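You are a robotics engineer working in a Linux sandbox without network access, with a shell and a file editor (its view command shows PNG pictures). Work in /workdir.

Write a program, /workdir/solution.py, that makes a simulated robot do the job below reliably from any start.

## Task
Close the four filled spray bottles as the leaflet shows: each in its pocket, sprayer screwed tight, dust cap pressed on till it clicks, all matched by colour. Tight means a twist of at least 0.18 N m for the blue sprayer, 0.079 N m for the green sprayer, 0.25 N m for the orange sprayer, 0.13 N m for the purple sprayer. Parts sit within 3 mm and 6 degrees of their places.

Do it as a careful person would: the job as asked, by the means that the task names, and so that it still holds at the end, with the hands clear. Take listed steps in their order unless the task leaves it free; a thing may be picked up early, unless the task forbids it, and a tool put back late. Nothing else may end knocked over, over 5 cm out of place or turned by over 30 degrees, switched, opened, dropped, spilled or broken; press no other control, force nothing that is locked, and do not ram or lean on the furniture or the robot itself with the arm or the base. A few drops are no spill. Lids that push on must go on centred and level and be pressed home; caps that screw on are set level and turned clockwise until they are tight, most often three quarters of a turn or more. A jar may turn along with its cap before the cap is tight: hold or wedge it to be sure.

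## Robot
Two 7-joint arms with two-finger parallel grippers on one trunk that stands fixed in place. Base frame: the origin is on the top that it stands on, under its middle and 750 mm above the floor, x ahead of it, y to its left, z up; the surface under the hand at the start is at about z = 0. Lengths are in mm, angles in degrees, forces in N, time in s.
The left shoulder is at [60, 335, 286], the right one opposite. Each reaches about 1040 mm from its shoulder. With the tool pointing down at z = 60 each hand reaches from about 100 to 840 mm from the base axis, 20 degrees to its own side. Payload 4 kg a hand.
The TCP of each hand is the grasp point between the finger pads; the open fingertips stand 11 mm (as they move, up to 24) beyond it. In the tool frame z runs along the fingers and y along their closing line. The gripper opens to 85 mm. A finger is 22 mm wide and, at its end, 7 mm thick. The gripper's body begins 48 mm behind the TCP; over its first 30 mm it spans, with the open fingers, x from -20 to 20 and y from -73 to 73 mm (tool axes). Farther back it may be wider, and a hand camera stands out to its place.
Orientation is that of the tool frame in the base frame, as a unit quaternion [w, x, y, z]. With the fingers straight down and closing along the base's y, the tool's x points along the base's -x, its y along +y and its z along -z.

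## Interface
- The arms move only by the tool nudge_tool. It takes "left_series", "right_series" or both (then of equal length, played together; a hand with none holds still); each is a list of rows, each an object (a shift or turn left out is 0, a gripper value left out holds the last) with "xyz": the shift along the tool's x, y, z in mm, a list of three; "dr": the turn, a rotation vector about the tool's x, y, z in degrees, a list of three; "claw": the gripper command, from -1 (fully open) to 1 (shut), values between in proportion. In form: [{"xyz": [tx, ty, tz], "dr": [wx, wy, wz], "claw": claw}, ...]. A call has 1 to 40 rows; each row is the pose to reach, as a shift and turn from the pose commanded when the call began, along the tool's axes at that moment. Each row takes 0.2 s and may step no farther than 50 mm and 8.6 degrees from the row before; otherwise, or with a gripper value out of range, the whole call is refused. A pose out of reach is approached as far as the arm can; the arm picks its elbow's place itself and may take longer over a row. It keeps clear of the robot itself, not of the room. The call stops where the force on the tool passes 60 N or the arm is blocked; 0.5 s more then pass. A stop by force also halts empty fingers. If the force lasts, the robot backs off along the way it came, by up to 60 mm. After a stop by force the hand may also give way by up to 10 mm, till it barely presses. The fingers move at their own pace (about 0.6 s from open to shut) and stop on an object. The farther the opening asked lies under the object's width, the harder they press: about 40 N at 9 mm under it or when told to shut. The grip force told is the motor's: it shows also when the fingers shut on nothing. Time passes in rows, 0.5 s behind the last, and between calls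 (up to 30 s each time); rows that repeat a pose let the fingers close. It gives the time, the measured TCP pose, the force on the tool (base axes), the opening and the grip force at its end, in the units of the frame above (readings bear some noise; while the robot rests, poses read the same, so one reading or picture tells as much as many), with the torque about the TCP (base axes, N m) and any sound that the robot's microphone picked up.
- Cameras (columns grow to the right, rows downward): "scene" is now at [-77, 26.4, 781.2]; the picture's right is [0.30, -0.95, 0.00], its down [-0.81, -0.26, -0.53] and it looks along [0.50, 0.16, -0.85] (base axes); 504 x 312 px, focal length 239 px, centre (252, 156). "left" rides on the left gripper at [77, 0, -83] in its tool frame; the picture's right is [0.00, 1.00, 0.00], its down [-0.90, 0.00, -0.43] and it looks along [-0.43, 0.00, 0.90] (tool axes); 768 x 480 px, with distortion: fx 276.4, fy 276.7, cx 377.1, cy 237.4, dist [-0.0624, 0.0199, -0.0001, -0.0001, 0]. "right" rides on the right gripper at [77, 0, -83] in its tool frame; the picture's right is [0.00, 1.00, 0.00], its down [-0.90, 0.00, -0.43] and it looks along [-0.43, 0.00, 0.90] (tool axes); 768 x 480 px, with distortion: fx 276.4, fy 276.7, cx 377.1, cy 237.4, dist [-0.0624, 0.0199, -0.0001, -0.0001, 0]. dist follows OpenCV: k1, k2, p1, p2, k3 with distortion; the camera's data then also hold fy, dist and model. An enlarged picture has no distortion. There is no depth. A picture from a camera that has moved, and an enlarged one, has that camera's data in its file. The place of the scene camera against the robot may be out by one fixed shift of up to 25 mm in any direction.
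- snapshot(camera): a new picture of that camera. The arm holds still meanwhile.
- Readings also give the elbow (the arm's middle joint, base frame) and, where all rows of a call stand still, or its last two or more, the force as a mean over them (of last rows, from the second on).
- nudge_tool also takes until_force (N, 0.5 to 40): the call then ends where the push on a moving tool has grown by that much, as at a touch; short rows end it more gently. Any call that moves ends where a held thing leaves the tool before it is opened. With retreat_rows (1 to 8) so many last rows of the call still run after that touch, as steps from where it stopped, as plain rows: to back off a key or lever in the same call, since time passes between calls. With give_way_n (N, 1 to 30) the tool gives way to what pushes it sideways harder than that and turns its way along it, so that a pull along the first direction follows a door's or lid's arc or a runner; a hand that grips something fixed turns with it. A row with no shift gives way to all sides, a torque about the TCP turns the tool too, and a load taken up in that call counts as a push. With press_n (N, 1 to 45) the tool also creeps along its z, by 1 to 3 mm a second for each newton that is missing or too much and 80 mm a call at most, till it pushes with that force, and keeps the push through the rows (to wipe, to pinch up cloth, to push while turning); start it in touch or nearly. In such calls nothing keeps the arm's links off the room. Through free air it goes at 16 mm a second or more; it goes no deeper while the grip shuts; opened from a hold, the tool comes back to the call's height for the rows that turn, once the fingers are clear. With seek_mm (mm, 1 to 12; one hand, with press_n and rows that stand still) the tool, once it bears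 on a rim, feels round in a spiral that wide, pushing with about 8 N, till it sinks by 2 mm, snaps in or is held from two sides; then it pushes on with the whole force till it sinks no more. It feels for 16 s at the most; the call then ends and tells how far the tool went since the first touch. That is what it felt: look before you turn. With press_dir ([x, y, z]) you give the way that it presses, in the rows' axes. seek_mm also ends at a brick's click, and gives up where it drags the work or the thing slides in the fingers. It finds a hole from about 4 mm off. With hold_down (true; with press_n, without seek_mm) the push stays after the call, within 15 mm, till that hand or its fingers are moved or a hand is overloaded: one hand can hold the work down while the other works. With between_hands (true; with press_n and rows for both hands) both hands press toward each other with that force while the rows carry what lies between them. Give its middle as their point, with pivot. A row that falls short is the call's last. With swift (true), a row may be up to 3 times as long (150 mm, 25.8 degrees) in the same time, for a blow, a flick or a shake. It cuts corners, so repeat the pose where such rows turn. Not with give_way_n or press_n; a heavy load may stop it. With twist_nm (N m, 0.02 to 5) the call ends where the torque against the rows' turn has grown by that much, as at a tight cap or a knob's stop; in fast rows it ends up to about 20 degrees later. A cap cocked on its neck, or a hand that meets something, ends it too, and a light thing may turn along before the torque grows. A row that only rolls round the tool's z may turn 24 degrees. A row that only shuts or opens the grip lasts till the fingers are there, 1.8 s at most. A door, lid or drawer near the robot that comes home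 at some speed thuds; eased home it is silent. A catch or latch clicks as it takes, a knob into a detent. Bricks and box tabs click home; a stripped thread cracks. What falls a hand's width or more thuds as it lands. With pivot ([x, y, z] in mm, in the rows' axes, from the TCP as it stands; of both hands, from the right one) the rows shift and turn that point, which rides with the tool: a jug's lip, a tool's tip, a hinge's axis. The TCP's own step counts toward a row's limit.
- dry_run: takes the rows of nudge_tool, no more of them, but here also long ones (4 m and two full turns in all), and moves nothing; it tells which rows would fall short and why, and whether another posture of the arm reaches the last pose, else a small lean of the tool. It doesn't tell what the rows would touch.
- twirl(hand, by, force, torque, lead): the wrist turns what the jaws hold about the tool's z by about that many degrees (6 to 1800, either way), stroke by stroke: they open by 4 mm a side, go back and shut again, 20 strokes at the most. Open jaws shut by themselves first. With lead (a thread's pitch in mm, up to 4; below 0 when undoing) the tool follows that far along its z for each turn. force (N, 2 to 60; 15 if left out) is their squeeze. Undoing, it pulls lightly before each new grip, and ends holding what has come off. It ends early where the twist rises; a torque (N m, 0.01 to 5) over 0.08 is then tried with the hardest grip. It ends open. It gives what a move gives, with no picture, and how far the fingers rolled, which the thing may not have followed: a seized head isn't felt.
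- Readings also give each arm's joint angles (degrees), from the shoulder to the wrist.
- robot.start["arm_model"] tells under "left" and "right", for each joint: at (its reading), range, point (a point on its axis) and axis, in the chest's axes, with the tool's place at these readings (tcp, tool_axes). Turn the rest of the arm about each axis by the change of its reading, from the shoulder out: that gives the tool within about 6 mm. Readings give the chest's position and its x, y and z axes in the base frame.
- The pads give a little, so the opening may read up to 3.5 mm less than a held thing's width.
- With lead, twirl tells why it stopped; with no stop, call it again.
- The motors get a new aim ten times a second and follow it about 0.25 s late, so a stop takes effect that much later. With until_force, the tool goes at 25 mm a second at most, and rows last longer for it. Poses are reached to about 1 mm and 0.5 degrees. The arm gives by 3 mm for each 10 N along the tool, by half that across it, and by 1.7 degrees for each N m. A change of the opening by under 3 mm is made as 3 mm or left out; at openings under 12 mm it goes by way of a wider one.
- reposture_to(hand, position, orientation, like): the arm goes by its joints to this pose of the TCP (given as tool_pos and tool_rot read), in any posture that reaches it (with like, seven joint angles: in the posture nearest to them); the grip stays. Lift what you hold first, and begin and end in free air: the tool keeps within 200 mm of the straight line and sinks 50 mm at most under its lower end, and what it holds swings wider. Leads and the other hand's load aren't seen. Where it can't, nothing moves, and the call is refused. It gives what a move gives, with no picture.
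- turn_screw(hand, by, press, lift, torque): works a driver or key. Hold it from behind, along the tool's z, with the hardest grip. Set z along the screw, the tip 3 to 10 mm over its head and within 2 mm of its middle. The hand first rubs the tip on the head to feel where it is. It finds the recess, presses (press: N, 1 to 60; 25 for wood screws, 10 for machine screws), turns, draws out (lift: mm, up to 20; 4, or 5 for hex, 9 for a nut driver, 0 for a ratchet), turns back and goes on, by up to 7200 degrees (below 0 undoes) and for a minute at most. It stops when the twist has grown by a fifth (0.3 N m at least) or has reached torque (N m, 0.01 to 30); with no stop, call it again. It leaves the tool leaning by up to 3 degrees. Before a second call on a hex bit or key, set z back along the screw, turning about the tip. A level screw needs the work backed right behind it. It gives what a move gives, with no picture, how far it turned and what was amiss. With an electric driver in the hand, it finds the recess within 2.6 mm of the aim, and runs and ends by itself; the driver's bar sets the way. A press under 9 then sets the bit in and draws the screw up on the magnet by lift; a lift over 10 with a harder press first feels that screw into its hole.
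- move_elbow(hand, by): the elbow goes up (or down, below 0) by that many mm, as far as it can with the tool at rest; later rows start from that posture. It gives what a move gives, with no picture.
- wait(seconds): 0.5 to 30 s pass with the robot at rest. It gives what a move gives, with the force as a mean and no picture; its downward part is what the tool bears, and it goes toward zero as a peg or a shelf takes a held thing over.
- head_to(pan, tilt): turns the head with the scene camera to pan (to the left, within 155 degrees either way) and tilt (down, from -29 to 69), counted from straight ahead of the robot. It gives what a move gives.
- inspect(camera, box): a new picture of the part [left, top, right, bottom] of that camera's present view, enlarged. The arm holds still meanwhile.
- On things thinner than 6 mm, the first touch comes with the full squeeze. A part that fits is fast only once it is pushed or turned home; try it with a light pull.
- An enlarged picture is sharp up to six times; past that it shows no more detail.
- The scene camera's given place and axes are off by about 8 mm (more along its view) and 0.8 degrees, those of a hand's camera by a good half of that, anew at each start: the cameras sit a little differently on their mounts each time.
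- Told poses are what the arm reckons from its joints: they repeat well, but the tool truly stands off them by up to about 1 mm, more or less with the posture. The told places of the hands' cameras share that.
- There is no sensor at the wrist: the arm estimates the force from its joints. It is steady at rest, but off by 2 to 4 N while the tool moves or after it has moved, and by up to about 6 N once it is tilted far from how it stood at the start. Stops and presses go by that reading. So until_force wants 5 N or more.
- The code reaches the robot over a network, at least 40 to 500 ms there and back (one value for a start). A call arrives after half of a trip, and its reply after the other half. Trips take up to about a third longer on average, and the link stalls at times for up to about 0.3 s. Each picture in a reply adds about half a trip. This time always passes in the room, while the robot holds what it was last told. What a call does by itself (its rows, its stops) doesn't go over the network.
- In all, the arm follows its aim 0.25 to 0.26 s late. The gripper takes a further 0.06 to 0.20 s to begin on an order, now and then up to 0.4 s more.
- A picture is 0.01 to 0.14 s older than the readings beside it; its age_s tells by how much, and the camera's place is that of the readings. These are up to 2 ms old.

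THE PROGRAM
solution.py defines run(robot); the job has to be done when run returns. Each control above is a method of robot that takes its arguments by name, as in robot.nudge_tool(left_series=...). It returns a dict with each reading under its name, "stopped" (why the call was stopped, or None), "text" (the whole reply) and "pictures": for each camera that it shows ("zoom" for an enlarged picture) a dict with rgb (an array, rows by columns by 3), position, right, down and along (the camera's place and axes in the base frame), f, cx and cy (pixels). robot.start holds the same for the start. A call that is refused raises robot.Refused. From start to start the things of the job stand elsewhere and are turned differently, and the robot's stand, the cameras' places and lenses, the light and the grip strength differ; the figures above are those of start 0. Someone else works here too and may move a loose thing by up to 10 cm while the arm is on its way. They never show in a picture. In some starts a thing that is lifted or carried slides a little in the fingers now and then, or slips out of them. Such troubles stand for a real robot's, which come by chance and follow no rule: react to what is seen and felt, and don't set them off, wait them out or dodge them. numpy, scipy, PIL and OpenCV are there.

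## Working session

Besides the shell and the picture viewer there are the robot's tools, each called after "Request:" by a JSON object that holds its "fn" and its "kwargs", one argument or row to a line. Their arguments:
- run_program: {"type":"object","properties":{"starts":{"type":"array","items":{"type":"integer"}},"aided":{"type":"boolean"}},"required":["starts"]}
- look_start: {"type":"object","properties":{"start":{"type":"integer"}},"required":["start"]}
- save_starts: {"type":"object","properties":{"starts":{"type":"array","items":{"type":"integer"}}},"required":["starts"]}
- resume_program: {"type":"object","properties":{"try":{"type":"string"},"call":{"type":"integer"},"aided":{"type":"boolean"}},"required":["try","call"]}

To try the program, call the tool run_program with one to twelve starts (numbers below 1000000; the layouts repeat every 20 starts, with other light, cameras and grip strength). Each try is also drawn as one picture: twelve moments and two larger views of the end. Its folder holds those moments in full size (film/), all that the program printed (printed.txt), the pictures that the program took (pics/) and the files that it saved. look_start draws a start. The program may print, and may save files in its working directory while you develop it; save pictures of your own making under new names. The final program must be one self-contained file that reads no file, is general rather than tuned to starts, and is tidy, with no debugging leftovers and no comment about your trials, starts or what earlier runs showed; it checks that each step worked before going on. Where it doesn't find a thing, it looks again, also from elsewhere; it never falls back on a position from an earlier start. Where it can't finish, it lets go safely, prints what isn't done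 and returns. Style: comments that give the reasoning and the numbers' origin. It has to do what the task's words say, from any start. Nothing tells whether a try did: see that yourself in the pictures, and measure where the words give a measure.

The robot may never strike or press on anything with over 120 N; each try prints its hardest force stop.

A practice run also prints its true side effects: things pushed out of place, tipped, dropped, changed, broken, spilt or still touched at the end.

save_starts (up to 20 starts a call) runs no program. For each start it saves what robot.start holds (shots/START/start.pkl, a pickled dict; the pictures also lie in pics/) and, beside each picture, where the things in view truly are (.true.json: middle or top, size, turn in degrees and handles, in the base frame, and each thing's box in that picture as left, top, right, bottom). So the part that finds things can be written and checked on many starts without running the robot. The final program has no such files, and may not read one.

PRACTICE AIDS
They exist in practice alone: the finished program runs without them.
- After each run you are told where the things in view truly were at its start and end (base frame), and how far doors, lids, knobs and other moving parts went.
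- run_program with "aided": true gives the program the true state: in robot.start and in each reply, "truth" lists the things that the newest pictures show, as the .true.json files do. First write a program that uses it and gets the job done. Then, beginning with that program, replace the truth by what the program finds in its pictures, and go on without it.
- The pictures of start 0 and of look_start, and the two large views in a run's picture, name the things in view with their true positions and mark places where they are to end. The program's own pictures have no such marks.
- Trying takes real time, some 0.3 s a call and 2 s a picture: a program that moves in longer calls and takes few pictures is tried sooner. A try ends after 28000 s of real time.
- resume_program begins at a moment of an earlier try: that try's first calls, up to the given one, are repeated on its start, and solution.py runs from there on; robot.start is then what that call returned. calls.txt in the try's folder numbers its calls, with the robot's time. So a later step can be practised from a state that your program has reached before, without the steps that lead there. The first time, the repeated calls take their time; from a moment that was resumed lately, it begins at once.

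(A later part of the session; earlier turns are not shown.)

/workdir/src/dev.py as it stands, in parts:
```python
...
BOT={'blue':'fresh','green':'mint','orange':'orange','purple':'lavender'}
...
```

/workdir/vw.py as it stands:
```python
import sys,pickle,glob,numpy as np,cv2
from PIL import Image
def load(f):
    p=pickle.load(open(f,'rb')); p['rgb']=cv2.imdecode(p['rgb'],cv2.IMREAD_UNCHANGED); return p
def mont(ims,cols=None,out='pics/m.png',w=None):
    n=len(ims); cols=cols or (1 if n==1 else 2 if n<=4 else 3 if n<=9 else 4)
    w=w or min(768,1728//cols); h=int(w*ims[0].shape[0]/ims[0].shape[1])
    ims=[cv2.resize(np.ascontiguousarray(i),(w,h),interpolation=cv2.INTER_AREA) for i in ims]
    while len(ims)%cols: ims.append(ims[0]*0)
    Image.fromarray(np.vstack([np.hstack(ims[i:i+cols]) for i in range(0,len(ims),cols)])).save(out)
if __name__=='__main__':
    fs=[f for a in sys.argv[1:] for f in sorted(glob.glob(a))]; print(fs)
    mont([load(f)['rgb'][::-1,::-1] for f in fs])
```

```bash
cd /workdir; ls runs/019_start0 | head -30; grep -n "screw_" runs/019_start0/log.txt; awk '/PIC [0-9]+ screw_/{c++} c==1' runs/019_start0/log.txt | cut -c1-260 | sed -e 's/j \[[^]]*\]//' | head -70
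```

```text
001_survey.pkl
002_calib.pkl
003_calib.pkl
004_calib.pkl
005_calib.pkl
006_calib.pkl
007_calib.pkl
008_calib.pkl
009_calib.pkl
010_survey_bottle.pkl
011_hover_bottle_green.pkl
012_lifted_bottle_green.pkl
013_over_bottle_green.pkl
014_seated_green.pkl
015_hover_bottle_blue.pkl
016_lifted_bottle_blue.pkl
017_over_bottle_blue.pkl
018_seated_blue.pkl
019_hover_bottle_purple.pkl
020_lifted_bottle_purple.pkl
021_over_bottle_purple.pkl
022_seated_purple.pkl
023_hover_bottle_orange.pkl
024_lifted_bottle_orange.pkl
025_over_bottle_orange.pkl
026_seated_orange.pkl
027_survey_sprayer.pkl
028_hover_sprayer_green.pkl
029_gripped_sprayer_green.pkl
030_lifted_sprayer_green.pkl
349:PIC 52 screw_blue
403:PIC 57 screw_green
457:PIC 62 screw_orange
513:PIC 67 screw_purple
PIC 52 screw_blue
   cand sprayer blue [338.8 257.8  88.7] 0.99 0.62
FIND sprayer blue [338.8 257.8  88.7] 0.99 err [-0.2  0.8 -0.1]
  [341] r n2  [339.3, 258.2, 140.4] h90 l-0  F [0.2, -1.4, -0.7] Tz -0.03 w 27.9 ['stops so far: 1']
  [342] r n3  [338.3, 257.8, 130.1] h90 l-0  F [0.8, -0.4, 0.8] Tz 0.11 w 27.9 ['stops so far: 1']
  [344] r n1  [338.4, 257.8, 130.8] h90 l-0  F [1.8, -0.9, 1.1] Tz 0.02 w 16.3 ['stops so far: 1']
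  [346] r n6 {'press_n': 30.0} [340.0, 261.6, 130.6] h90 l-1  F [-2.1, -6.6, 28.2] Tz 0.09 w 16.3 ['stops so far: 1']
  [350] r n17  [340.5, 259.4, 128.2] h-80 l1  F [-1.7, -5.2, 30.3] Tz 0.13 w 16.7 ['stops so far: 1']
PIC 53 yaw
YAW blue {'centre': [340.0, 259.0, 52.0], 'yaw': -43.0, 'tilt': 1, 'foot_top_z': [8.0, 97.0]} {'centre': [340.0, 259.0, 63.0], 'yaw': 86.0, 'tilt': 1, 'foot_top_z': [15.0, 110.0]} 231.0
  [351] r n1  [340.6, 259.6, 128.3] h-80 l1  F [-0.1, -1.8, 17.2] Tz 0.11 w 16.7 ['stops so far: 1']
  [353] r n1  [340.6, 259.4, 128.4] h-80 l0  F [0.7, 0.7, 0.3] Tz 0.03 w 28.6 ['stops so far: 1']
TWIST blue 0 0.1 shoulder 107.1
  [354] r n1  [338.9, 258.1, 123.8] h-80 l0  F [1.9, -0.6, 0.4] Tz 0.12 w 28.6 ['stops so far: 1']
  [357] r n8  [339.2, 258.0, 123.9] h90 l-0  F [1.2, -0.8, 0.3] Tz 0.1 w 28.6 ['stops so far: 1']
  [358] r n2  [338.2, 257.5, 142.5] h90 l-0  F [0.4, 0.5, -1.4] Tz -0.13 w 28.6 ['stops so far: 1']
  [360] r n3  [339.2, 258.1, 133.1] h90 l-0  F [-0.2, -0.1, 1.5] Tz 0.09 w 28.6 ['stops so far: 1']
  [361] r n1  [339.3, 258.6, 134.0] h90 l0  F [0.3, -0.2, 3.6] Tz 0.07 w 13.9 ['stops so far: 1']
  [363] r n6 {'press_n': 30.0} [339.6, 260.0, 133.8] h90 l0  F [-0.5, -6.7, 29.7] Tz 0.08 w 13.9 ['stops so far: 1']
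  [367] r n17  [340.0, 259.9, 132.0] h-80 l0  F [0.6, -7.0, 26.5] Tz 0.15 w 13.9 ['stops so far: 1']
PIC 54 yaw
YAW blue {'centre': [340.0, 259.0, 52.0], 'yaw': -45.0, 'tilt': 1, 'foot_top_z': [8.0, 97.0]} {'centre': [340.0, 259.0, 61.0], 'yaw': -85.0, 'tilt': 1, 'foot_top_z': [14.0, 109.0]} 40.0
  [368] r n1  [339.9, 259.6, 132.3] h-80 l0  F [1.7, -3.6, 16.3] Tz 0.09 w 13.9 ['stops so far: 1']
  [370] r n1  [339.7, 259.4, 132.4] h-80 l0  F [1.5, -1.1, -0.5] Tz 0.05 w 27.5 ['stops so far: 1']
TWIST blue 1 0.1 shoulder 110.3
  [371] r n1  [339.0, 258.3, 127.6] h-80 l-0  F [-0.2, -0.6, 0.7] Tz 0.07 w 27.5 ['stops so far: 1']
  [375] r n8  [339.4, 257.9, 128.0] h90 l0  F [0.6, -0.5, -1.7] Tz 0.03 w 27.5 ['stops so far: 1']
  [376] r n2  [338.3, 258.2, 145.6] h90 l-0  F [-0.6, -0.7, -1.0] Tz -0.2 w 27.5 ['stops so far: 1']
  [377] r n3  [339.0, 257.7, 135.5] h90 l0  F [0.3, 0.1, 0.2] Tz -0.02 w 27.5 ['stops so far: 1']
  [379] r n1  [339.0, 257.7, 135.7] h90 l0  F [0.3, 0.1, 0.3] Tz -0.01 w 13.9 ['stops so far: 1']
  [380] r n6 {'press_n': 45.0} [339.7, 259.7, 132.0] h90 l-0  F [-1.5, -8.3, 40.4] Tz 0.23 w 13.9 ['heard: click', 'stops so far: 1']
  [385] r n17  [340.1, 261.3, 129.7] h-80 l1  F [-2.4, -10.2, 37.2] Tz 0.32 w 16.3 ['stops so far: 1']
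PIC 55 yaw
YAW blue {'centre': [339.0, 259.0, 53.0], 'yaw': -99.0, 'tilt': 2, 'foot_top_z': [7.0, 98.0]} {'centre': [340.0, 260.0, 60.0], 'yaw': 113.0, 'tilt': 2, 'foot_top_z': [13.0, 108.0]} 148.0
  [386] r n1  [340.1, 260.9, 129.7] h-80 l1  F [1.7, -3.7, 21.0] Tz 0.02 w 16.3 ['stops so far: 1']
  [388] r n1  [340.3, 260.7, 129.9] h-80 l1  F [2.0, -1.9, -1.0] Tz 0.07 w 27.5 ['stops so far: 1']
TWIST blue 2 0.25 shoulder 108.5
  [389] r n1  [339.1, 257.7, 121.1] h-80 l-0  F [1.7, -0.8, -0.1] Tz 0.18 w 27.5 ['stops so far: 1']
  [392] r n8  [339.8, 258.0, 120.3] h90 l0  F [1.1, -2.0, -0.2] Tz 0.03 w 27.5 ['stops so far: 1']
  [393] r n2  [338.0, 257.5, 144.9] h90 l-0  F [-0.1, -0.8, -1.7] Tz -0.09 w 27.5 ['stops so far: 1']
  [395] r n3  [338.9, 257.6, 134.1] h90 l0  F [1.1, -1.3, 1.1] Tz 0.12 w 27.5 ['stops so far: 1']
  [396] r n1  [338.8, 257.7, 134.2] h90 l0  F [1.1, -1.3, 1.2] Tz 0.13 w 13.9 ['stops so far: 1']
  [398] r n6 {'press_n': 45.0} [339.3, 260.3, 131.3] h90 l-0  F [-1.7, -11.1, 41.0] Tz 0.04 w 13.9 ['stops so far: 1']
  [402] r n17  [340.6, 261.3, 129.6] h-79 l1  F [-0.1, -8.9, 38.4] Tz 0.17 w 16.3 ['stops so far: 1']
PIC 56 yaw
YAW blue {'centre': [339.0, 259.0, 53.0], 'yaw': 110.0, 'tilt': 2, 'foot_top_z': [7.0, 98.0]} {'centre': [340.0, 260.0, 60.0], 'yaw': -44.0, 'tilt': 2, 'foot_top_z': [13.0, 108.0]} 154.0
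  [404] r n1  [340.5, 261.3, 129.7] h-80 l1  F [1.3, -4.1, 21.9] Tz -0.07 w 16.3 ['stops so far: 1']
  [405] r n1  [340.5, 261.2, 129.6] h-80 l1  F [2.0, -0.6, 0.4] Tz -0.13 w 27.9 ['stops so far: 1']
TWIST blue 3 0.3 shoulder 107.8
  [406] r n1  [339.4, 257.9, 119.5] h-80 l-0  F [1.5, -2.9, -0.3] Tz 0.23 w 27.9 ['stops so far: 1']
  [408] r n3  [338.3, 258.3, 185.6] h-80 l0  F [0.8, -0.2, 0.6] Tz -0.1 w 27.9 ['stops so far: 1']
  [413] r n21  [339.3, 188.6, 189.8] h75 l-0  F [0.1, -0.3, 0.8] Tz 0.02 w 40.1 ['stops so far: 1']
  [414] r n3  [338.5, 182.2, 190.1] h90 l0  F [-0.7, -1.5, 0.6] Tz 0.03 w 40.1 ['stops so far: 1']
  [415] r n3  [338.6, 181.5, 171.9] h90 l0  F [-1.8, -1.3, -0.6] Tz 0.03 w 40.1 ['stops so far: 1']
```

View /workdir/runs/019_start0/film.png

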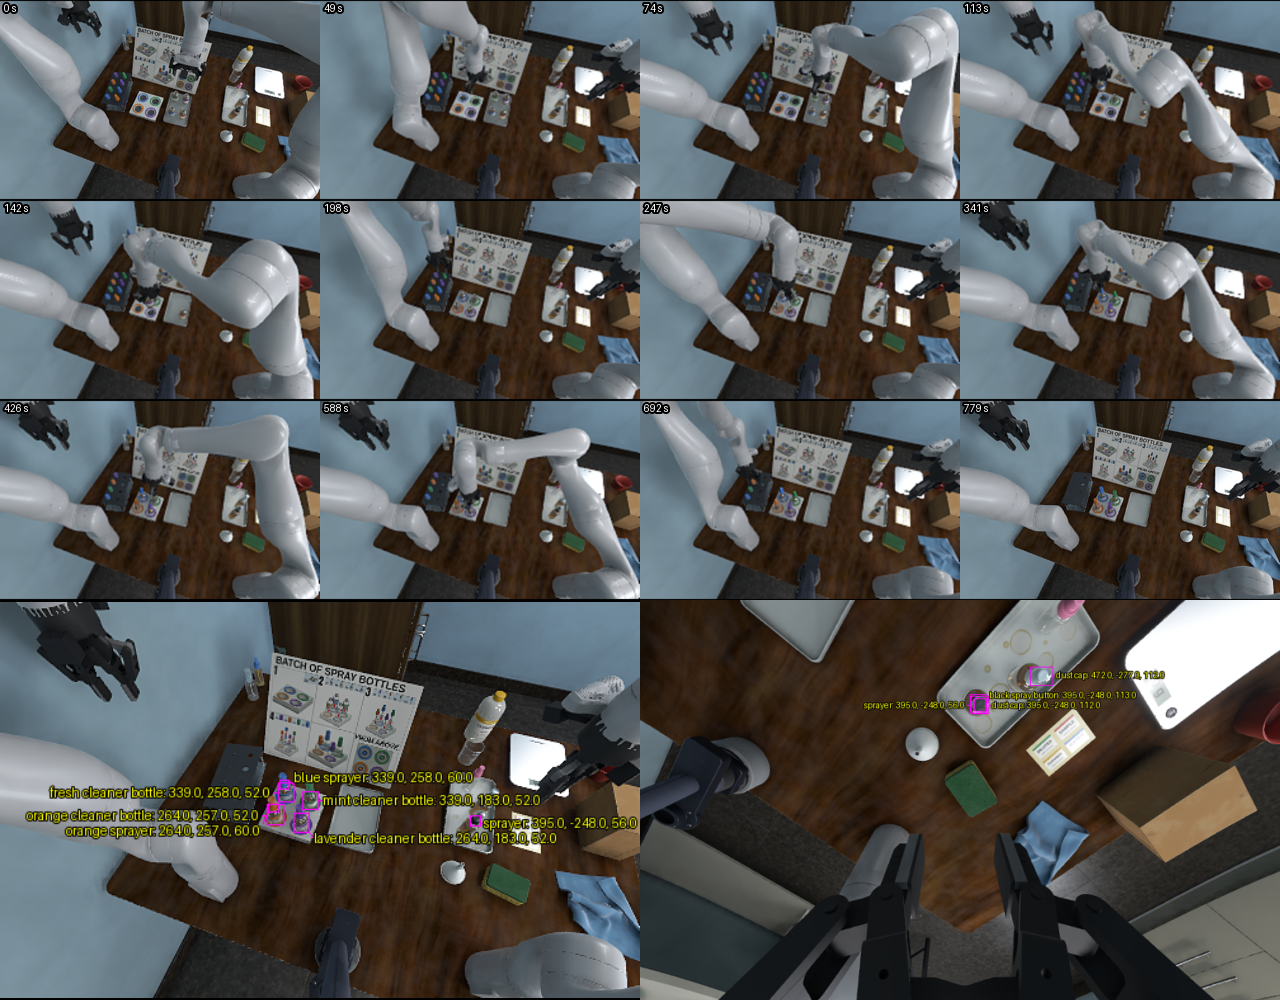

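```bash
cd /workdir; grep "^YAW\|^TWIST" runs/019_start0/log.txt | sed -e "s/'foot_top_z': \[[^]]*\]//g" | cut -c1-220; python3 - <<'E'
from vw import load
import glob
for f in sorted(glob.glob('runs/019_start0/*screw_*.pkl')):
    p=load(f); c=f.split('_')[-1][:-4]
    from vt import BOT
    T={t['name']:t for t in p['truth']}
    a,b=T.get(BOT[c]+' cleaner bottle'),T.get(c+' sprayer')
    print(c,a and a['yaw'],b and b['yaw'], (a['yaw']-b['yaw'])%360)
E
awk '/PIC [0-9]+ over_cap_/{c++} c==1||c==2' runs/019_start0/log.txt | cut -c1-260 | sed -e 's/j \[[^]]*\]//' -e "s/'stops so far: [0-9]*'//" | grep -v cand | head -44
```

```text
YAW blue {'centre': [340.0, 259.0, 52.0], 'yaw': -43.0, 'tilt': 1, } {'centre': [340.0, 259.0, 63.0], 'yaw': 86.0, 'tilt': 1, } 231.0
TWIST blue 0 0.1 shoulder 107.1
YAW blue {'centre': [340.0, 259.0, 52.0], 'yaw': -45.0, 'tilt': 1, } {'centre': [340.0, 259.0, 61.0], 'yaw': -85.0, 'tilt': 1, } 40.0
TWIST blue 1 0.1 shoulder 110.3
YAW blue {'centre': [339.0, 259.0, 53.0], 'yaw': -99.0, 'tilt': 2, } {'centre': [340.0, 260.0, 60.0], 'yaw': 113.0, 'tilt': 2, } 148.0
TWIST blue 2 0.25 shoulder 108.5
YAW blue {'centre': [339.0, 259.0, 53.0], 'yaw': 110.0, 'tilt': 2, } {'centre': [340.0, 260.0, 60.0], 'yaw': -44.0, 'tilt': 2, } 154.0
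TWIST blue 3 0.3 shoulder 107.8
YAW green {'centre': [340.0, 185.0, 53.0], 'yaw': -1.0, 'tilt': 2, } {'centre': [340.0, 185.0, 63.0], 'yaw': 71.0, 'tilt': 2, } 288.0
TWIST green 0 0.13 shoulder 107.0
YAW green {'centre': [340.0, 184.0, 52.0], 'yaw': -2.0, 'tilt': 1, } {'centre': [340.0, 184.0, 61.0], 'yaw': -100.0, 'tilt': 1, } 98.0
TWIST green 1 -0.05 shoulder 110.0
YAW green {'centre': [340.0, 184.0, 52.0], 'yaw': -61.0, 'tilt': 1, } {'centre': [340.0, 184.0, 60.0], 'yaw': 92.0, 'tilt': 1, } 207.0
TWIST green 2 0.43 shoulder 108.2
YAW green {'centre': [340.0, 184.0, 53.0], 'yaw': 143.0, 'tilt': 2, } {'centre': [340.0, 185.0, 60.0], 'yaw': -65.0, 'tilt': 2, } 208.0
TWIST green 3 0.25 shoulder 107.8
YAW orange {'centre': [265.0, 260.0, 53.0], 'yaw': 37.0, 'tilt': 3, } {'centre': [265.0, 260.0, 63.0], 'yaw': 78.0, 'tilt': 3, } 319.0
TWIST orange 0 0.05 shoulder 106.8
YAW orange {'centre': [265.0, 259.0, 52.0], 'yaw': 35.0, 'tilt': 1, } {'centre': [265.0, 259.0, 61.0], 'yaw': -94.0, 'tilt': 1, } 129.0
TWIST orange 1 0.1 shoulder 109.6
YAW orange {'centre': [265.0, 261.0, 53.0], 'yaw': -13.0, 'tilt': 5, } {'centre': [265.0, 261.0, 61.0], 'yaw': 116.0, 'tilt': 5, } 231.0
TWIST orange 2 0.33 shoulder 108.4
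YAW orange {'centre': [264.0, 260.0, 53.0], 'yaw': -172.0, 'tilt': 4, } {'centre': [265.0, 261.0, 61.0], 'yaw': -43.0, 'tilt': 4, } 231.0
TWIST orange 3 0.24 shoulder 107.7
YAW purple {'centre': [265.0, 185.0, 53.0], 'yaw': 78.0, 'tilt': 2, } {'centre': [265.0, 185.0, 63.0], 'yaw': 64.0, 'tilt': 2, } 14.0
TWIST purple 0 -0.02 shoulder 107.3
YAW purple {'centre': [265.0, 184.0, 52.0], 'yaw': 76.0, 'tilt': 1, } {'centre': [265.0, 184.0, 61.0], 'yaw': -108.0, 'tilt': 1, } 184.0
TWIST purple 1 -0.1 shoulder 110.2
YAW purple {'centre': [265.0, 184.0, 52.0], 'yaw': 28.0, 'tilt': 2, } {'centre': [265.0, 185.0, 60.0], 'yaw': 91.0, 'tilt': 2, } 297.0
TWIST purple 2 0.31 shoulder 108.5
YAW purple {'centre': [264.0, 185.0, 52.0], 'yaw': -128.0, 'tilt': 2, } {'centre': [265.0, 185.0, 60.0], 'yaw': -65.0, 'tilt': 2, } 297.0
TWIST purple 3 0.12 shoulder 107.4
blue -42.0 -105.0 63.0
green -1.0 -118.0 117.0
orange 38.0 -112.0 150.0
purple 79.0 -127.0 206.0
PIC 75 over_cap_purple
INHAND cap purple 3 [-3.21 -0.6  -5.09  0.    0.  ] share 0.82 true [-0.48  0.14 -0.4 ] w 19.0
INHAND cap purple 5 [-3.42 -0.7  -4.77 -0.26  1.59] share 0.84 true [-0.48  0.14 -0.4 ] w 19.0
FIND sprayer purple [264.3 182.4  85. ] 0.86 err [ 0.3 -1.6  0.2]
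  [670] l n3  [264.1, 182.8, 164.6] h-37 l-0  F [1.1, 1.6, -0.2] Tz 0.17 w 19.0 []
  [673] l n13 {'until_force': 7} [264.6, 182.4, 139.6] h-37 l-0  F [1.4, 0.5, -1.3] Tz 0.22 w 19.0 [, "stopped in row 11 (left hand): the force on the tool changed by as much as was asked; the commanded pose now 
FOOT [265.  182.3 106.7]
  [675] l n2  [264.8, 182.4, 138.7] h-37 l-0  F [1.1, 0.6, -1.0] Tz 0.24 w 19.0 []
  [676] l n2  [265.0, 182.6, 136.5] h-37 l-0  F [1.4, 0.8, -1.0] Tz 0.21 w 19.0 []
  [677] l n2  [264.5, 182.5, 135.8] h-37 l-0  F [2.0, 1.1, -0.2] Tz 0.27 w 19.0 []
  [678] l n2  [264.7, 182.3, 135.6] h-37 l-0  F [1.6, 1.2, 4.6] Tz 0.22 w 19.0 []
  [679] l n2  [265.0, 182.0, 135.5] h-37 l-0  F [0.8, 1.7, 7.7] Tz 0.27 w 19.0 []
  [680] l n1  [264.8, 182.7, 135.7] h-37 l-0  F [1.7, 0.8, 2.8] Tz 0.27 w 19.0 []
  [681] l n1  [264.9, 182.8, 134.4] h-36 l-0  F [2.0, 0.4, 0.7] Tz 0.32 w 34.3 []
  [683] l n5  [264.8, 182.4, 184.9] h-36 l-0  F [2.6, 1.6, -2.4] Tz 0.14 w 34.3 []
PIC 76 capped_purple
CAP {'centre': [264.0, 183.0, 117.0], 'yaw': -36.0, 'tilt': 0, 'foot_top_z': [103.0, 131.0]} {'centre': [264.0, 183.0, 60.0], 'yaw': -66.0, 'tilt': 0, 'foot_top_z': [13.0, 108.0]}
  [686] l n8  [350.0, 433.4, 183.7] h10 l0  F [0.0, 1.4, 0.4] Tz 0.19 w 38.4 []
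  [687] l n3  [348.0, 432.3, 165.6] h10 l-0  F [0.0, 1.8, -0.1] Tz 0.13 w 38.4 []
PIC 77 hover_cap_orange
FIND cap orange [348.4 432.7  82. ] 0.87 err [ 0.4 -1.3  0.2]
  [689] l n3  [348.3, 432.2, 157.7] h10 l-0  F [0.4, 0.8, 0.7] Tz -0.04 w 38.4 []
  [692] l n6 {'until_force': 8} [348.3, 432.6, 115.2] h10 l0  F [1.3, 0.7, 1.1] Tz 0.26 w 38.4 []
  [693] l n1  [348.4, 432.6, 115.4] h10 l0  F [1.4, 0.7, 1.4] Tz 0.27 w 19.0 []
PIC 78 gripped_cap_orange
INHAND cap orange 3 [-2.04 -0.39 -3.91  0.    0.  ] share 1.0 true [-0.29  0.66 -0.2 ] w 19.0
INHAND cap orange 5 [-1.98 -0.15 -3.77  0.86  0.22] share 1.0 true [-0.29  0.66 -0.2 ] w 19.0
  [696] l n4  [347.8, 432.7, 177.6] h10 l0  F [-0.4, 1.8, 1.5] Tz 0.01 w 19.0 []
  [698] l n10  [264.9, 257.2, 183.2] h-21 l-0  F [1.8, 2.7, 1.1] Tz 0.16 w 19.0 []
PIC 79 over_cap_orange
INHAND cap orange 3 [-2.01 -0.63 -4.44  0.    0.  ] share 0.81 true [ 0.13 -0.06 -0.  ] w 19.0
INHAND cap orange 5 [-1.85 -0.52 -4.27  0.32  0.02] share 0.79 true [ 0.13 -0.06 -0.  ] w 19.0
FIND sprayer orange [264.4 257.1  85. ] 0.86 err [ 0.4 -0.9  0.2]
  [700] l n3  [264.3, 256.9, 164.7] h-21 l0  F [0.9, 1.5, 2.3] Tz -0.08 w 19.0 []
  [703] l n13 {'until_force': 7} [265.3, 256.2, 140.1] h-21 l0  F [1.6, 0.9, -1.7] Tz 0.02 w 19.0 ['heard: snap', , "stopped in row 11 (left hand): the force on the tool changed by as much as was asked; the command
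FOOT [265.3 256.4 106.7]
  [704] l n2  [265.0, 256.8, 138.2] h-21 l0  F [1.5, 0.9, -1.4] Tz 0.07 w 19.0 []
  [706] l n2  [265.0, 256.6, 136.7] h-21 l0  F [1.6, 1.0, -1.6] Tz 0.0 w 19.0 []
  [707] l n2  [264.9, 256.7, 135.2] h-21 l0  F [1.5, 0.7, -0.9] Tz 0.07 w 19.0 []
  [708] l n2  [265.2, 256.6, 134.9] h-21 l0  F [0.9, 1.2, 3.3] Tz 0.15 w 19.0 []
  [709] l n2  [265.5, 256.9, 135.1] h-21 l0  F [0.4, 1.7, 8.8] Tz 0.16 w 19.0 []
  [710] l n1  [265.1, 256.9, 135.1] h-21 l0  F [1.7, 0.8, 0.2] Tz 0.13 w 19.0 []
  [711] l n1  [265.2, 256.7, 135.1] h-21 l-0  F [2.2, 0.7, -1.0] Tz 0.12 w 34.3 []
  [713] l n5  [264.4, 257.1, 185.2] h-21 l-0  F [1.2, 2.2, 0.9] Tz -0.02 w 34.3 []
```

```bash
cd /workdir; grep -n "heard" runs/019_start*/log.txt | sed -e 's/j \[[^]]*\]//' -e "s/'stops so far: [0-9]*'//" | cut -c1-420; awk '/PIC [0-9]+ over_cap_/{c++} c==3||c==4' runs/019_start0/log.txt | sed -e 's/j \[[^]]*\]//' -e "s/'stops so far: [0-9]*'//" | grep -v "cand\|INHAND" | cut -c1-130| head -44; grep "^CAP" runs/019_start0/log.txt
```

```text
runs/019_start0/log.txt:379:  [380] r n6 {'press_n': 45.0} [339.7, 259.7, 132.0] h90 l-0  F [-1.5, -8.3, 40.4] Tz 0.23 w 13.9 ['heard: click', ]
runs/019_start0/log.txt:433:  [457] r n6 {'press_n': 30.0} [339.8, 184.2, 131.7] h90 l-0  F [-0.8, -6.7, 29.3] Tz 0.19 w 13.9 ['heard: click', ]
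runs/019_start0/log.txt:445:  [475] r n6 {'press_n': 30.0} [339.5, 184.7, 131.3] h90 l-0  F [-1.8, -8.4, 29.9] Tz 0.06 w 13.9 ['heard: click', ]
runs/019_start0/log.txt:487:  [533] r n6 {'press_n': 45.0} [265.9, 261.7, 131.9] h90 l-1  F [-0.1, -7.7, 43.3] Tz 0.21 w 13.9 ['heard: click', ]
runs/019_start0/log.txt:502:  [557] r n17  [265.3, 262.8, 129.8] h-79 l1  F [-2.3, -10.3, 44.0] Tz 0.23 w 16.3 ['heard: click', ]
runs/019_start0/log.txt:543:  [611] r n6 {'press_n': 36.0} [265.6, 186.3, 132.0] h90 l-1  F [1.6, -5.1, 34.7] Tz 0.09 w 13.9 ['heard: click', ]
runs/019_start0/log.txt:555:  [630] r n6 {'press_n': 36.0} [264.7, 185.0, 130.9] h90 l-0  F [-1.3, -8.2, 34.8] Tz 0.11 w 13.9 ['heard: click', ]
runs/019_start0/log.txt:635:  [703] l n13 {'until_force': 7} [265.3, 256.2, 140.1] h-21 l0  F [1.6, 0.9, -1.7] Tz 0.02 w 19.0 ['heard: snap', , "stopped in row 11 (left hand): the force on the tool changed by as much as was asked; the commanded pose now lies on the row's line, as far along as the tool got"]
runs/019_start25/log.txt:377:  [378] r n6 {'press_n': 45.0} [339.9, 262.3, 132.4] h90 l-1  F [-4.5, -6.4, 40.1] Tz 0.09 w 14.0 ['heard: click', 'hardest press of base, trunk or arm so far: 54 N', ]
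runs/019_start25/log.txt:389:  [395] r n6 {'press_n': 45.0} [340.0, 262.1, 131.1] h90 l-0  F [-3.8, -7.8, 40.5] Tz 0.05 w 14.0 ['heard: click', 'hardest press of base, trunk or arm so far: 54 N', ]
runs/019_start8/log.txt:382:  [436] l n6 {'press_n': 45.0} [342.1, 307.8, 130.7] h90 l0  F [-7.0, -1.5, 45.8] Tz 0.17 w 16.0 ['heard: click']
runs/019_start8/log.txt:439:  [527] r n6 {'press_n': 30.0} [340.5, 234.9, 132.0] h90 l-1  F [-4.1, -4.1, 28.7] Tz -0.07 w 13.9 ['heard: click']
PIC 83 over_cap_green
FIND sprayer green [339.5 182.1  85. ] 0.79 err [ 0.5 -0.9  0.2]
  [730] l n3  [339.5, 182.2, 164.5] h-29 l-0  F [1.3, -1.0, 1.2] Tz 0.24 w 19.0 []
  [733] l n13 {'until_force': 7} [340.1, 182.6, 141.0] h-29 l-0  F [2.0, 1.5, 2.9] Tz 0.27 w 19.0 [, "stopped in row 10 (left hand
FOOT [340.  182.7 107.4]
  [734] l n2  [340.3, 182.4, 140.7] h-29 l-0  F [1.6, 1.7, 6.3] Tz 0.24 w 19.0 []
  [735] l n2  [340.5, 182.3, 140.6] h-29 l-0  F [1.2, 1.9, 9.0] Tz 0.22 w 19.0 []
  [736] l n2  [340.5, 182.2, 136.6] h-29 l-0  F [0.8, 1.9, 4.7] Tz 0.15 w 19.0 []
  [737] l n2  [340.8, 182.1, 136.6] h-29 l-0  F [0.5, 1.8, 7.0] Tz 0.15 w 19.0 []
  [738] l n2  [340.3, 182.3, 136.4] h-29 l-0  F [0.5, 1.7, 10.9] Tz 0.12 w 19.0 []
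  [739] l n1  [339.6, 182.1, 136.7] h-29 l-0  F [1.3, 1.3, 2.6] Tz 0.14 w 19.0 []
  [741] l n1  [339.5, 182.1, 136.6] h-29 l-0  F [1.3, 1.2, 1.4] Tz 0.15 w 34.3 []
  [743] l n5  [339.5, 182.7, 186.1] h-29 l-0  F [0.1, -0.5, -0.7] Tz 0.05 w 34.3 []
PIC 84 capped_green
CAP {'centre': [339.0, 183.0, 117.0], 'yaw': -29.0, 'tilt': 0, 'foot_top_z': [103.0, 131.0]} {'centre': [339.0, 183.0, 60.0], 'yaw
  [746] l n8  [251.4, 415.3, 186.6] h10 l2  F [1.5, 0.1, -1.0] Tz 0.05 w 38.4 []
  [747] l n3  [250.6, 414.8, 166.0] h10 l2  F [0.1, 0.4, -0.2] Tz 0.04 w 38.4 []
PIC 85 hover_cap_blue
FIND cap blue [250.  414.4  82. ] 0.83 err [ 0.  -0.6  0.2]
  [749] l n3  [250.9, 413.8, 157.4] h10 l2  F [0.4, 0.7, -2.0] Tz 0.1 w 38.4 []
  [752] l n6 {'until_force': 8} [251.1, 415.1, 116.3] h10 l2  F [2.0, 0.1, -1.4] Tz 0.13 w 38.4 []
  [753] l n1  [250.9, 415.1, 116.2] h10 l2  F [1.9, 0.1, -1.3] Tz 0.13 w 19.0 []
PIC 86 gripped_cap_blue
  [755] l n4  [250.7, 415.4, 178.8] h10 l2  F [1.2, 2.2, -2.0] Tz 0.11 w 19.0 []
  [758] l n10  [340.2, 256.2, 183.9] h-16 l2  F [-0.8, 1.3, -1.2] Tz 0.1 w 19.0 []
PIC 87 over_cap_blue
FIND sprayer blue [340.2 257.2  85. ] 0.9 err [ 1.2 -0.8  0.2]
  [760] l n3  [340.8, 257.2, 165.2] h-16 l2  F [-0.7, 1.3, 1.0] Tz 0.21 w 19.0 []
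  [763] l n13 {'until_force': 7} [341.6, 256.9, 141.2] h-16 l2  F [1.4, 1.9, 1.0] Tz 0.15 w 19.0 [, "stopped in row 11 (left hand)
FOOT [340.7 257.1 107. ]
  [764] l n2  [341.6, 256.9, 140.9] h-16 l2  F [0.9, 2.1, 4.5] Tz 0.16 w 19.0 []
  [765] l n2  [341.8, 256.9, 140.7] h-16 l2  F [0.8, 2.3, 7.0] Tz 0.21 w 19.0 []
  [766] l n2  [341.3, 256.9, 136.8] h-16 l2  F [2.8, 1.4, 0.7] Tz 0.2 w 19.0 []
  [767] l n2  [341.5, 257.0, 136.6] h-16 l2  F [2.1, 1.7, 4.6] Tz 0.19 w 19.0 []
  [768] l n2  [341.5, 256.8, 136.5] h-16 l2  F [1.9, 1.6, 9.4] Tz 0.19 w 19.0 []
  [769] l n1  [341.6, 256.8, 136.7] h-16 l2  F [2.4, 1.1, 2.1] Tz 0.12 w 19.0 []
  [770] l n1  [341.4, 256.9, 135.3] h-16 l2  F [2.1, 0.6, -1.5] Tz 0.17 w 34.3 []
  [772] l n5  [341.0, 257.0, 186.0] h-16 l2  F [0.2, -0.1, -1.1] Tz 0.07 w 34.3 []
PIC 88 capped_blue
CAP {'centre': [339.0, 258.0, 117.0], 'yaw': -17.0, 'tilt': 0, 'foot_top_z': [103.0, 131.0]} {'centre': [339.0, 258.0, 60.0], 'yaw
  [774] l n2  [341.8, 256.5, 194.8] h-16 l2  F [-0.1, 0.6, -1.0] Tz -0.01 w 34.3 []
  [776] l n6  [339.3, 400.0, 330.7] h-16 l0  F [0.2, 1.9, -2.3] Tz 0.09 w 34.3 []
  [778] l n6  [229.9, 489.9, 429.6] h20 l-0  F [0.2, 0.2, 0.4] Tz 0.25 w 40.5 []
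CAP {'centre': [264.0, 183.0, 117.0], 'yaw': -36.0, 'tilt': 0, 'foot_top_z': [103.0, 131.0]} {'centre': [264.0, 183.0, 60.0], 'yaw': -66.0, 'tilt': 0, 'foot_top_z': [13.0, 108.0]}
CAP {'centre': [264.0, 257.0, 116.0], 'yaw': -21.0, 'tilt': 0, 'foot_top_z': [102.0, 130.0]} {'centre': [264.0, 257.0, 60.0], 'yaw': -44.0, 'tilt': 0, 'foot_top_z': [13.0, 108.0]}
CAP {'centre': [339.0, 183.0, 117.0], 'yaw': -29.0, 'tilt': 0, 'foot_top_z': [103.0, 131.0]} {'centre': [339.0, 183.0, 60.0], 'yaw': -66.0, 'tilt': 0, 'foot_top_z': [13.0, 108.0]}
CAP {'centre': [339.0, 258.0, 117.0], 'yaw': -17.0, 'tilt': 0, 'foot_top_z': [103.0, 131.0]} {'centre': [339.0, 258.0, 60.0], 'yaw': -45.0, 'tilt': 0, 'foot_top_z': [13.0, 108.0]}
```

```bash
cd /workdir; awk '/PIC [0-9]+ screw_/{c++} c==3' runs/019_start0/log.txt | sed -e 's/j \[[^]]*\]//' -e "s/\['stops so far: [0-9]*'\]//" | grep "n6\|n17\|n2 " | cut -c1-130; grep -n "press\|screw" runs/019_start0/calls.txt | head -30 | cut -c1-150; ls runs/019_start0 | grep -v pkl; head -5 runs/019_start0/calls.txt | cut -c1-200
```

```text
  [494] r n2  [264.5, 258.3, 140.8] h90 l-0  F [-0.4, -1.3, 0.0] Tz -0.03 w 27.5 
  [498] r n6 {'press_n': 30.0} [265.3, 261.3, 130.3] h90 l-1  F [-0.5, -3.6, 28.0] Tz -0.13 w 16.7 
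  [502] r n17  [266.2, 260.9, 128.8] h-80 l1  F [-0.7, -8.2, 29.6] Tz 0.14 w 16.7 
  [511] r n2  [263.6, 258.8, 142.7] h90 l0  F [0.7, -1.0, -0.2] Tz 0.0 w 28.6 
  [516] r n6 {'press_n': 30.0} [266.0, 259.8, 133.1] h90 l-0  F [-0.5, -7.1, 29.5] Tz 0.13 w 13.9 
  [520] r n17  [264.6, 260.4, 131.8] h-80 l0  F [-0.3, -6.9, 26.7] Tz 0.17 w 13.9 
  [528] r n2  [263.8, 257.9, 145.0] h90 l0  F [2.0, -1.4, -1.7] Tz -0.06 w 27.5 
  [533] r n6 {'press_n': 45.0} [265.9, 261.7, 131.9] h90 l-1  F [-0.1, -7.7, 43.3] Tz 0.21 w 13.9 ['heard: click', 'stops so far: 
  [534] r n2  [266.0, 261.8, 131.9] h90 l-1  F [-0.1, -8.7, 46.3] Tz 0.23 w 13.9 
  [539] r n17  [265.9, 263.2, 130.1] h-79 l1  F [-2.3, -9.5, 42.8] Tz 0.28 w 16.3 
  [548] r n2  [264.7, 258.7, 144.5] h90 l0  F [-0.1, -1.2, -0.6] Tz 0.07 w 27.5 
  [552] r n6 {'press_n': 45.0} [264.2, 261.7, 131.2] h90 l-1  F [-1.6, -6.1, 41.9] Tz 0.15 w 13.9 
  [553] r n2  [264.2, 261.9, 131.2] h90 l-1  F [-2.0, -7.7, 44.7] Tz 0.18 w 13.9 
  [557] r n17  [265.3, 262.8, 129.8] h-79 l1  F [-2.3, -10.3, 44.0] Tz 0.23 w 16.3 ['heard: click', 'stops so far: 1']
calls.txt
film
film.png
log.txt
pics
printed.txt
solution.py
1 2.7 s nudge_tool
2 6.5 s nudge_tool
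3 8.4 s move_elbow
4 10.2 s nudge_tool
5 10.4 s snapshot
```

```bash
cd /workdir; grep -n "hardest press" runs/019_start25/log.txt | head -1 | cut -c1-30; N=$(grep -n "hardest press" runs/019_start25/log.txt | head -1 | cut -d: -f1); sed -n "$((N-8)),$((N+3))p" runs/019_start25/log.txt | cut -c1-300; echo; grep -v "^  \[\|^PIC\|cand\|INHAND\|RING\|YAW\|TWIST" runs/019_start25/log.txt | cut -c1-120 | tail -42
```

```text
28:  [58] l n11  [298.2, 431.2
PIC 7 calib
  [48] l n21  [371.7, 191.4, 130.5] h75 l0 j [61, 25, 49, 122, -27, 44, -70] F [-0.9, -0.1, -0.4] Tz -0.04 w 85.2 
  [50] l n4  [372.1, 191.4, 129.6] h90 l-0 j [65, 26, 54, 122, -30, 46, -81] F [0.7, 1.2, -1.0] Tz 0.14 w 85.2 
PIC 8 calib
  [52] l n5  [302.2, 221.2, 195.1] h90 l0 j [91, 5, 73, 128, -6, 50, -104] F [1.5, -1.1, -1.0] Tz -0.06 w 85.2 
PIC 9 calib
CALIB left [-4.45  2.24 -1.04  0.04 -0.87 -0.03] [301.7 220.   30. ] 16 0.254 [ 0.  -0.  -0.1 -0.   0.   0.2  0.2 -0.1  0.1 -0.2  0.1 -0.2] {'centre': [302.0, 220.0, 15.0], 'yaw': -90.0, 'tilt': 0, 'foot_top_z': [0.0, 30.0]}
  [56] l n7  [338.7, 400.1, 329.6] h90 l0 j [79, -23, 68, 106, 22, 83, -105] F [-0.2, 0.2, -0.6] Tz 0.18 w 85.2 
  [58] l n11  [298.2, 431.2, 370.6] h63 l-1 j [73, -31, 55, 104, 27, 96, -83] F [1.1, 0.9, 0.0] Tz 0.06 w 40.0 ['the left upper arm leant on something, up to 58 N', 'hardest press of base, trunk or arm so far: 54 N', 'stops so far: 1', 'stopped in row 6 (left hand): the arm was blocked (upper arm on
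  [63] r n10  [320.0, 60.7, 259.8] h45 l0 j [79, 26, 35, 86, -16, 73, 3] F [-1.8, -1.1, 2.7] Tz -0.06 w 40.0 ['hardest press of base, trunk or arm so far: 54 N', 'stops so far: 1']
  [66] r n9  [352.3, 159.5, 200.0] h90 l0 j [70, 41, 22, 68, -15, 74, 41] F [-1.0, 0.1, 0.8] Tz 0.01 w 85.2 ['hardest press of base, trunk or arm so far: 54 N', 'stops so far: 1']
PIC 10 survey_bottle

CALIB right [ 2.88 -0.56 -2.63 -0.07 -0.3  -0.16] [302.  221.1  30. ] 16 0.233 [-0.   0.  -0.2  0.1 -0.1  0.1  0.1  0.1 
CALIB left [-4.45  2.24 -1.04  0.04 -0.87 -0.03] [301.7 220.   30. ] 16 0.254 [ 0.  -0.  -0.1 -0.   0.   0.2  0.2 -0.1  
FIND bottle blue [296.3  48.    4. ] 0.98 err [-0.7  1.   0.2]
FIND bottle green [393.9  58.    4. ] 0.87 err [-0.1  1.   0.2]
FIND bottle orange [302.2 -12.7   4. ] 0.87 err [-0.8 -0.7  0.2]
FIND bottle purple [399.7  -2.2   4. ] 0.64 err [-0.3  0.8  0.2]
FIND bottle green [394.   57.9   4. ] 0.77 err [0.  0.9 0.2]
FOOT [339.5 183.8  11.1]
FIND bottle green [339.1 184.2   8. ] 0.85 err [0.1 1.2 0.2]
OFF [-0.24  0.58  0.  ]
FIND bottle blue [296.8  48.1   4. ] 0.98 err [-0.2  1.1  0.2]
FOOT [339.6 258.7   8.1]
FIND bottle blue [338.6 259.3   8. ] 0.99 err [-0.4  1.3  0.2]
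OFF [-0.65  0.61  0.  ]
FIND bottle purple [400.   -2.3   4. ] 0.93 err [-0.   0.7  0.2]
FOOT [264.7 183.4   8. ]
FIND bottle purple [264.  183.7   8. ] 0.97 err [0.  0.7 0.2]
OFF [-0.31  0.28  0.  ]
FIND bottle orange [302.9 -12.2   4. ] 0.95 err [-0.1 -0.2  0.2]
FOOT [264.1 258.4   8. ]
FIND bottle orange [263.5 258.3   8. ] 0.95 err [-0.5  0.3  0.2]
OFF [-0.78 -0.05  0.  ]
FIND sprayer blue [315.2 379.5  82. ] 0.96 err [-0.8 -0.5  0.2]
FIND sprayer green [413.2 400.1  82. ] 0.96 err [ 0.2 -0.9  0.2]
FIND sprayer orange [266.2 369.1  82. ] 0.98 err [-0.8  0.1  0.2]
FIND sprayer purple [364.2 389.8  82. ] 0.98 err [ 0.2 -0.2  0.2]
FIND sprayer green [413.4 400.2  82. ] 0.95 err [ 0.4 -0.8  0.2]
NECK err [0.  0.1 0.2]
FOOT [339.7 183.   96.6]
FIND sprayer purple [364.1 389.8  82. ] 0.94 err [ 0.1 -0.2  0.2]
NECK err [-0.1 -0.2  0.2]
FOOT [263.9 182.2  96.7]
FIND sprayer blue [315.4 379.8  82. ] 0.98 err [-0.6 -0.2  0.2]
NECK err [-0.3  0.3  0.2]
FOOT [339.4 258.   88.9]
FIND sprayer blue [338.7 258.1  88.7] 0.91 err [-0.3  0.1 -0.1]
FIND sprayer orange [266.2 369.3  82. ] 0.98 err [-0.8  0.3  0.2]
NECK err [-0.6 -0.6  0.2]
FOOT [263.8 256.8  96.1]
FIND sprayer orange [263.9 256.8  88.7] 0.91 err [-0.1 -0.2 -0.1]
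FIND sprayer blue [339.2 259.2  88.7] 0.97 err [ 0.2  1.2 -0.1]
```

```bash
cd /workdir; tail -32 runs/019_start3/log.txt | sed -e 's/j \[[^]]*\]//' | cut -c1-220
```

```text
   cand bottle green [482.8  79.2   4. ] 0.14 0.0
FIND bottle green [310.5  97.9   4. ] 0.88 err [-0.5 -1.1  0.2]
   cand bottle orange [199.9  63.7   4. ] 0.85 0.0
   cand bottle orange [295.4  26.    4. ] 0.53 0.0
   cand bottle orange [ 212.8 -163.6    4. ] 0.35 0.0
FIND bottle orange [199.9  63.7   4. ] 0.85 err [-2.1 -2.3  0.2]
   cand bottle purple [294.6  38.5   4. ] 0.87 0.0
   cand bottle purple [485.4 142.4   4. ] 0.42 0.0
FIND bottle purple [294.6  38.5   4. ] 0.87 err [-1.4 -2.5  0.2]
  [84] r n4  [215.0, 168.2, 200.2] h90 l0  F [-0.7, -0.6, 0.0] Tz 0.01 w 60.0 
  [86] r n4  [215.6, 167.8, 141.5] h90 l0  F [0.3, 0.0, 1.4] Tz 0.01 w 60.0 
PIC 12 hover_bottle_blue
   cand bottle blue [216.1 123.    4. ] 0.97 0.0
FIND bottle blue [216.1 123.    4. ] 0.97 err [-0.9 -1.   0.2]
  [88] r n4  [216.4, 122.9, 132.6] h90 l-0  F [-0.1, 0.3, -0.9] Tz 0.04 w 60.0 
  [91] r n8 {'until_force': 8} [215.9, 123.5, 65.6] h90 l0  F [0.2, 0.5, -0.4] Tz 0.15 w 60.0 
  [93] r n1  [216.0, 123.5, 65.9] h90 l0  F [-0.6, 1.7, 0.1] Tz -0.1 w 37.5 
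  [95] r n7  [215.0, 123.8, 174.2] h90 l0  F [0.1, -0.3, 0.1] Tz 0.09 w 27.2 ['stopped in row 7 (right hand): the held thing left the tool; the commanded pose is now the measured one']
PIC 13 lifted_bottle_blue
INHAND none
  [98] r n11  [275.1, 308.7, 173.0] h45 l0  F [-0.9, -0.6, -0.2] Tz 0.02 w 30.5 
  [100] r n6  [275.7, 309.2, 107.0] h45 l-0  F [0.3, 0.1, 1.2] Tz -0.01 w 30.5 
PIC 14 over_bottle_blue
INHAND none
RING blue [273.4 308.6  30. ] 1.0 [-1.8  0.2  0. ]
  [102] r n3  [274.3, 308.7, 97.9] h45 l-0  F [0.4, 0.5, 0.4] Tz 0.09 w 30.5 
  [104] r n8 {'until_force': 8} [274.0, 308.7, 65.7] h45 l0  F [0.1, -0.9, 1.1] Tz 0.0 w 30.5 
FOOT [273.7 308.1   3.8]
  [105] r n1  [274.0, 308.7, 65.8] h45 l0  F [0.0, -0.9, 1.1] Tz 0.01 w 52.5 
  [106] r n2  [273.8, 309.2, 126.1] h45 l0  F [-0.1, 0.2, -0.8] Tz -0.08 w 52.5 
  [108] r n4  [299.9, 333.8, 149.1] h45 l0  F [0.7, -0.7, 1.0] Tz 0.18 w 52.5 
PIC 15 seated_blue
```

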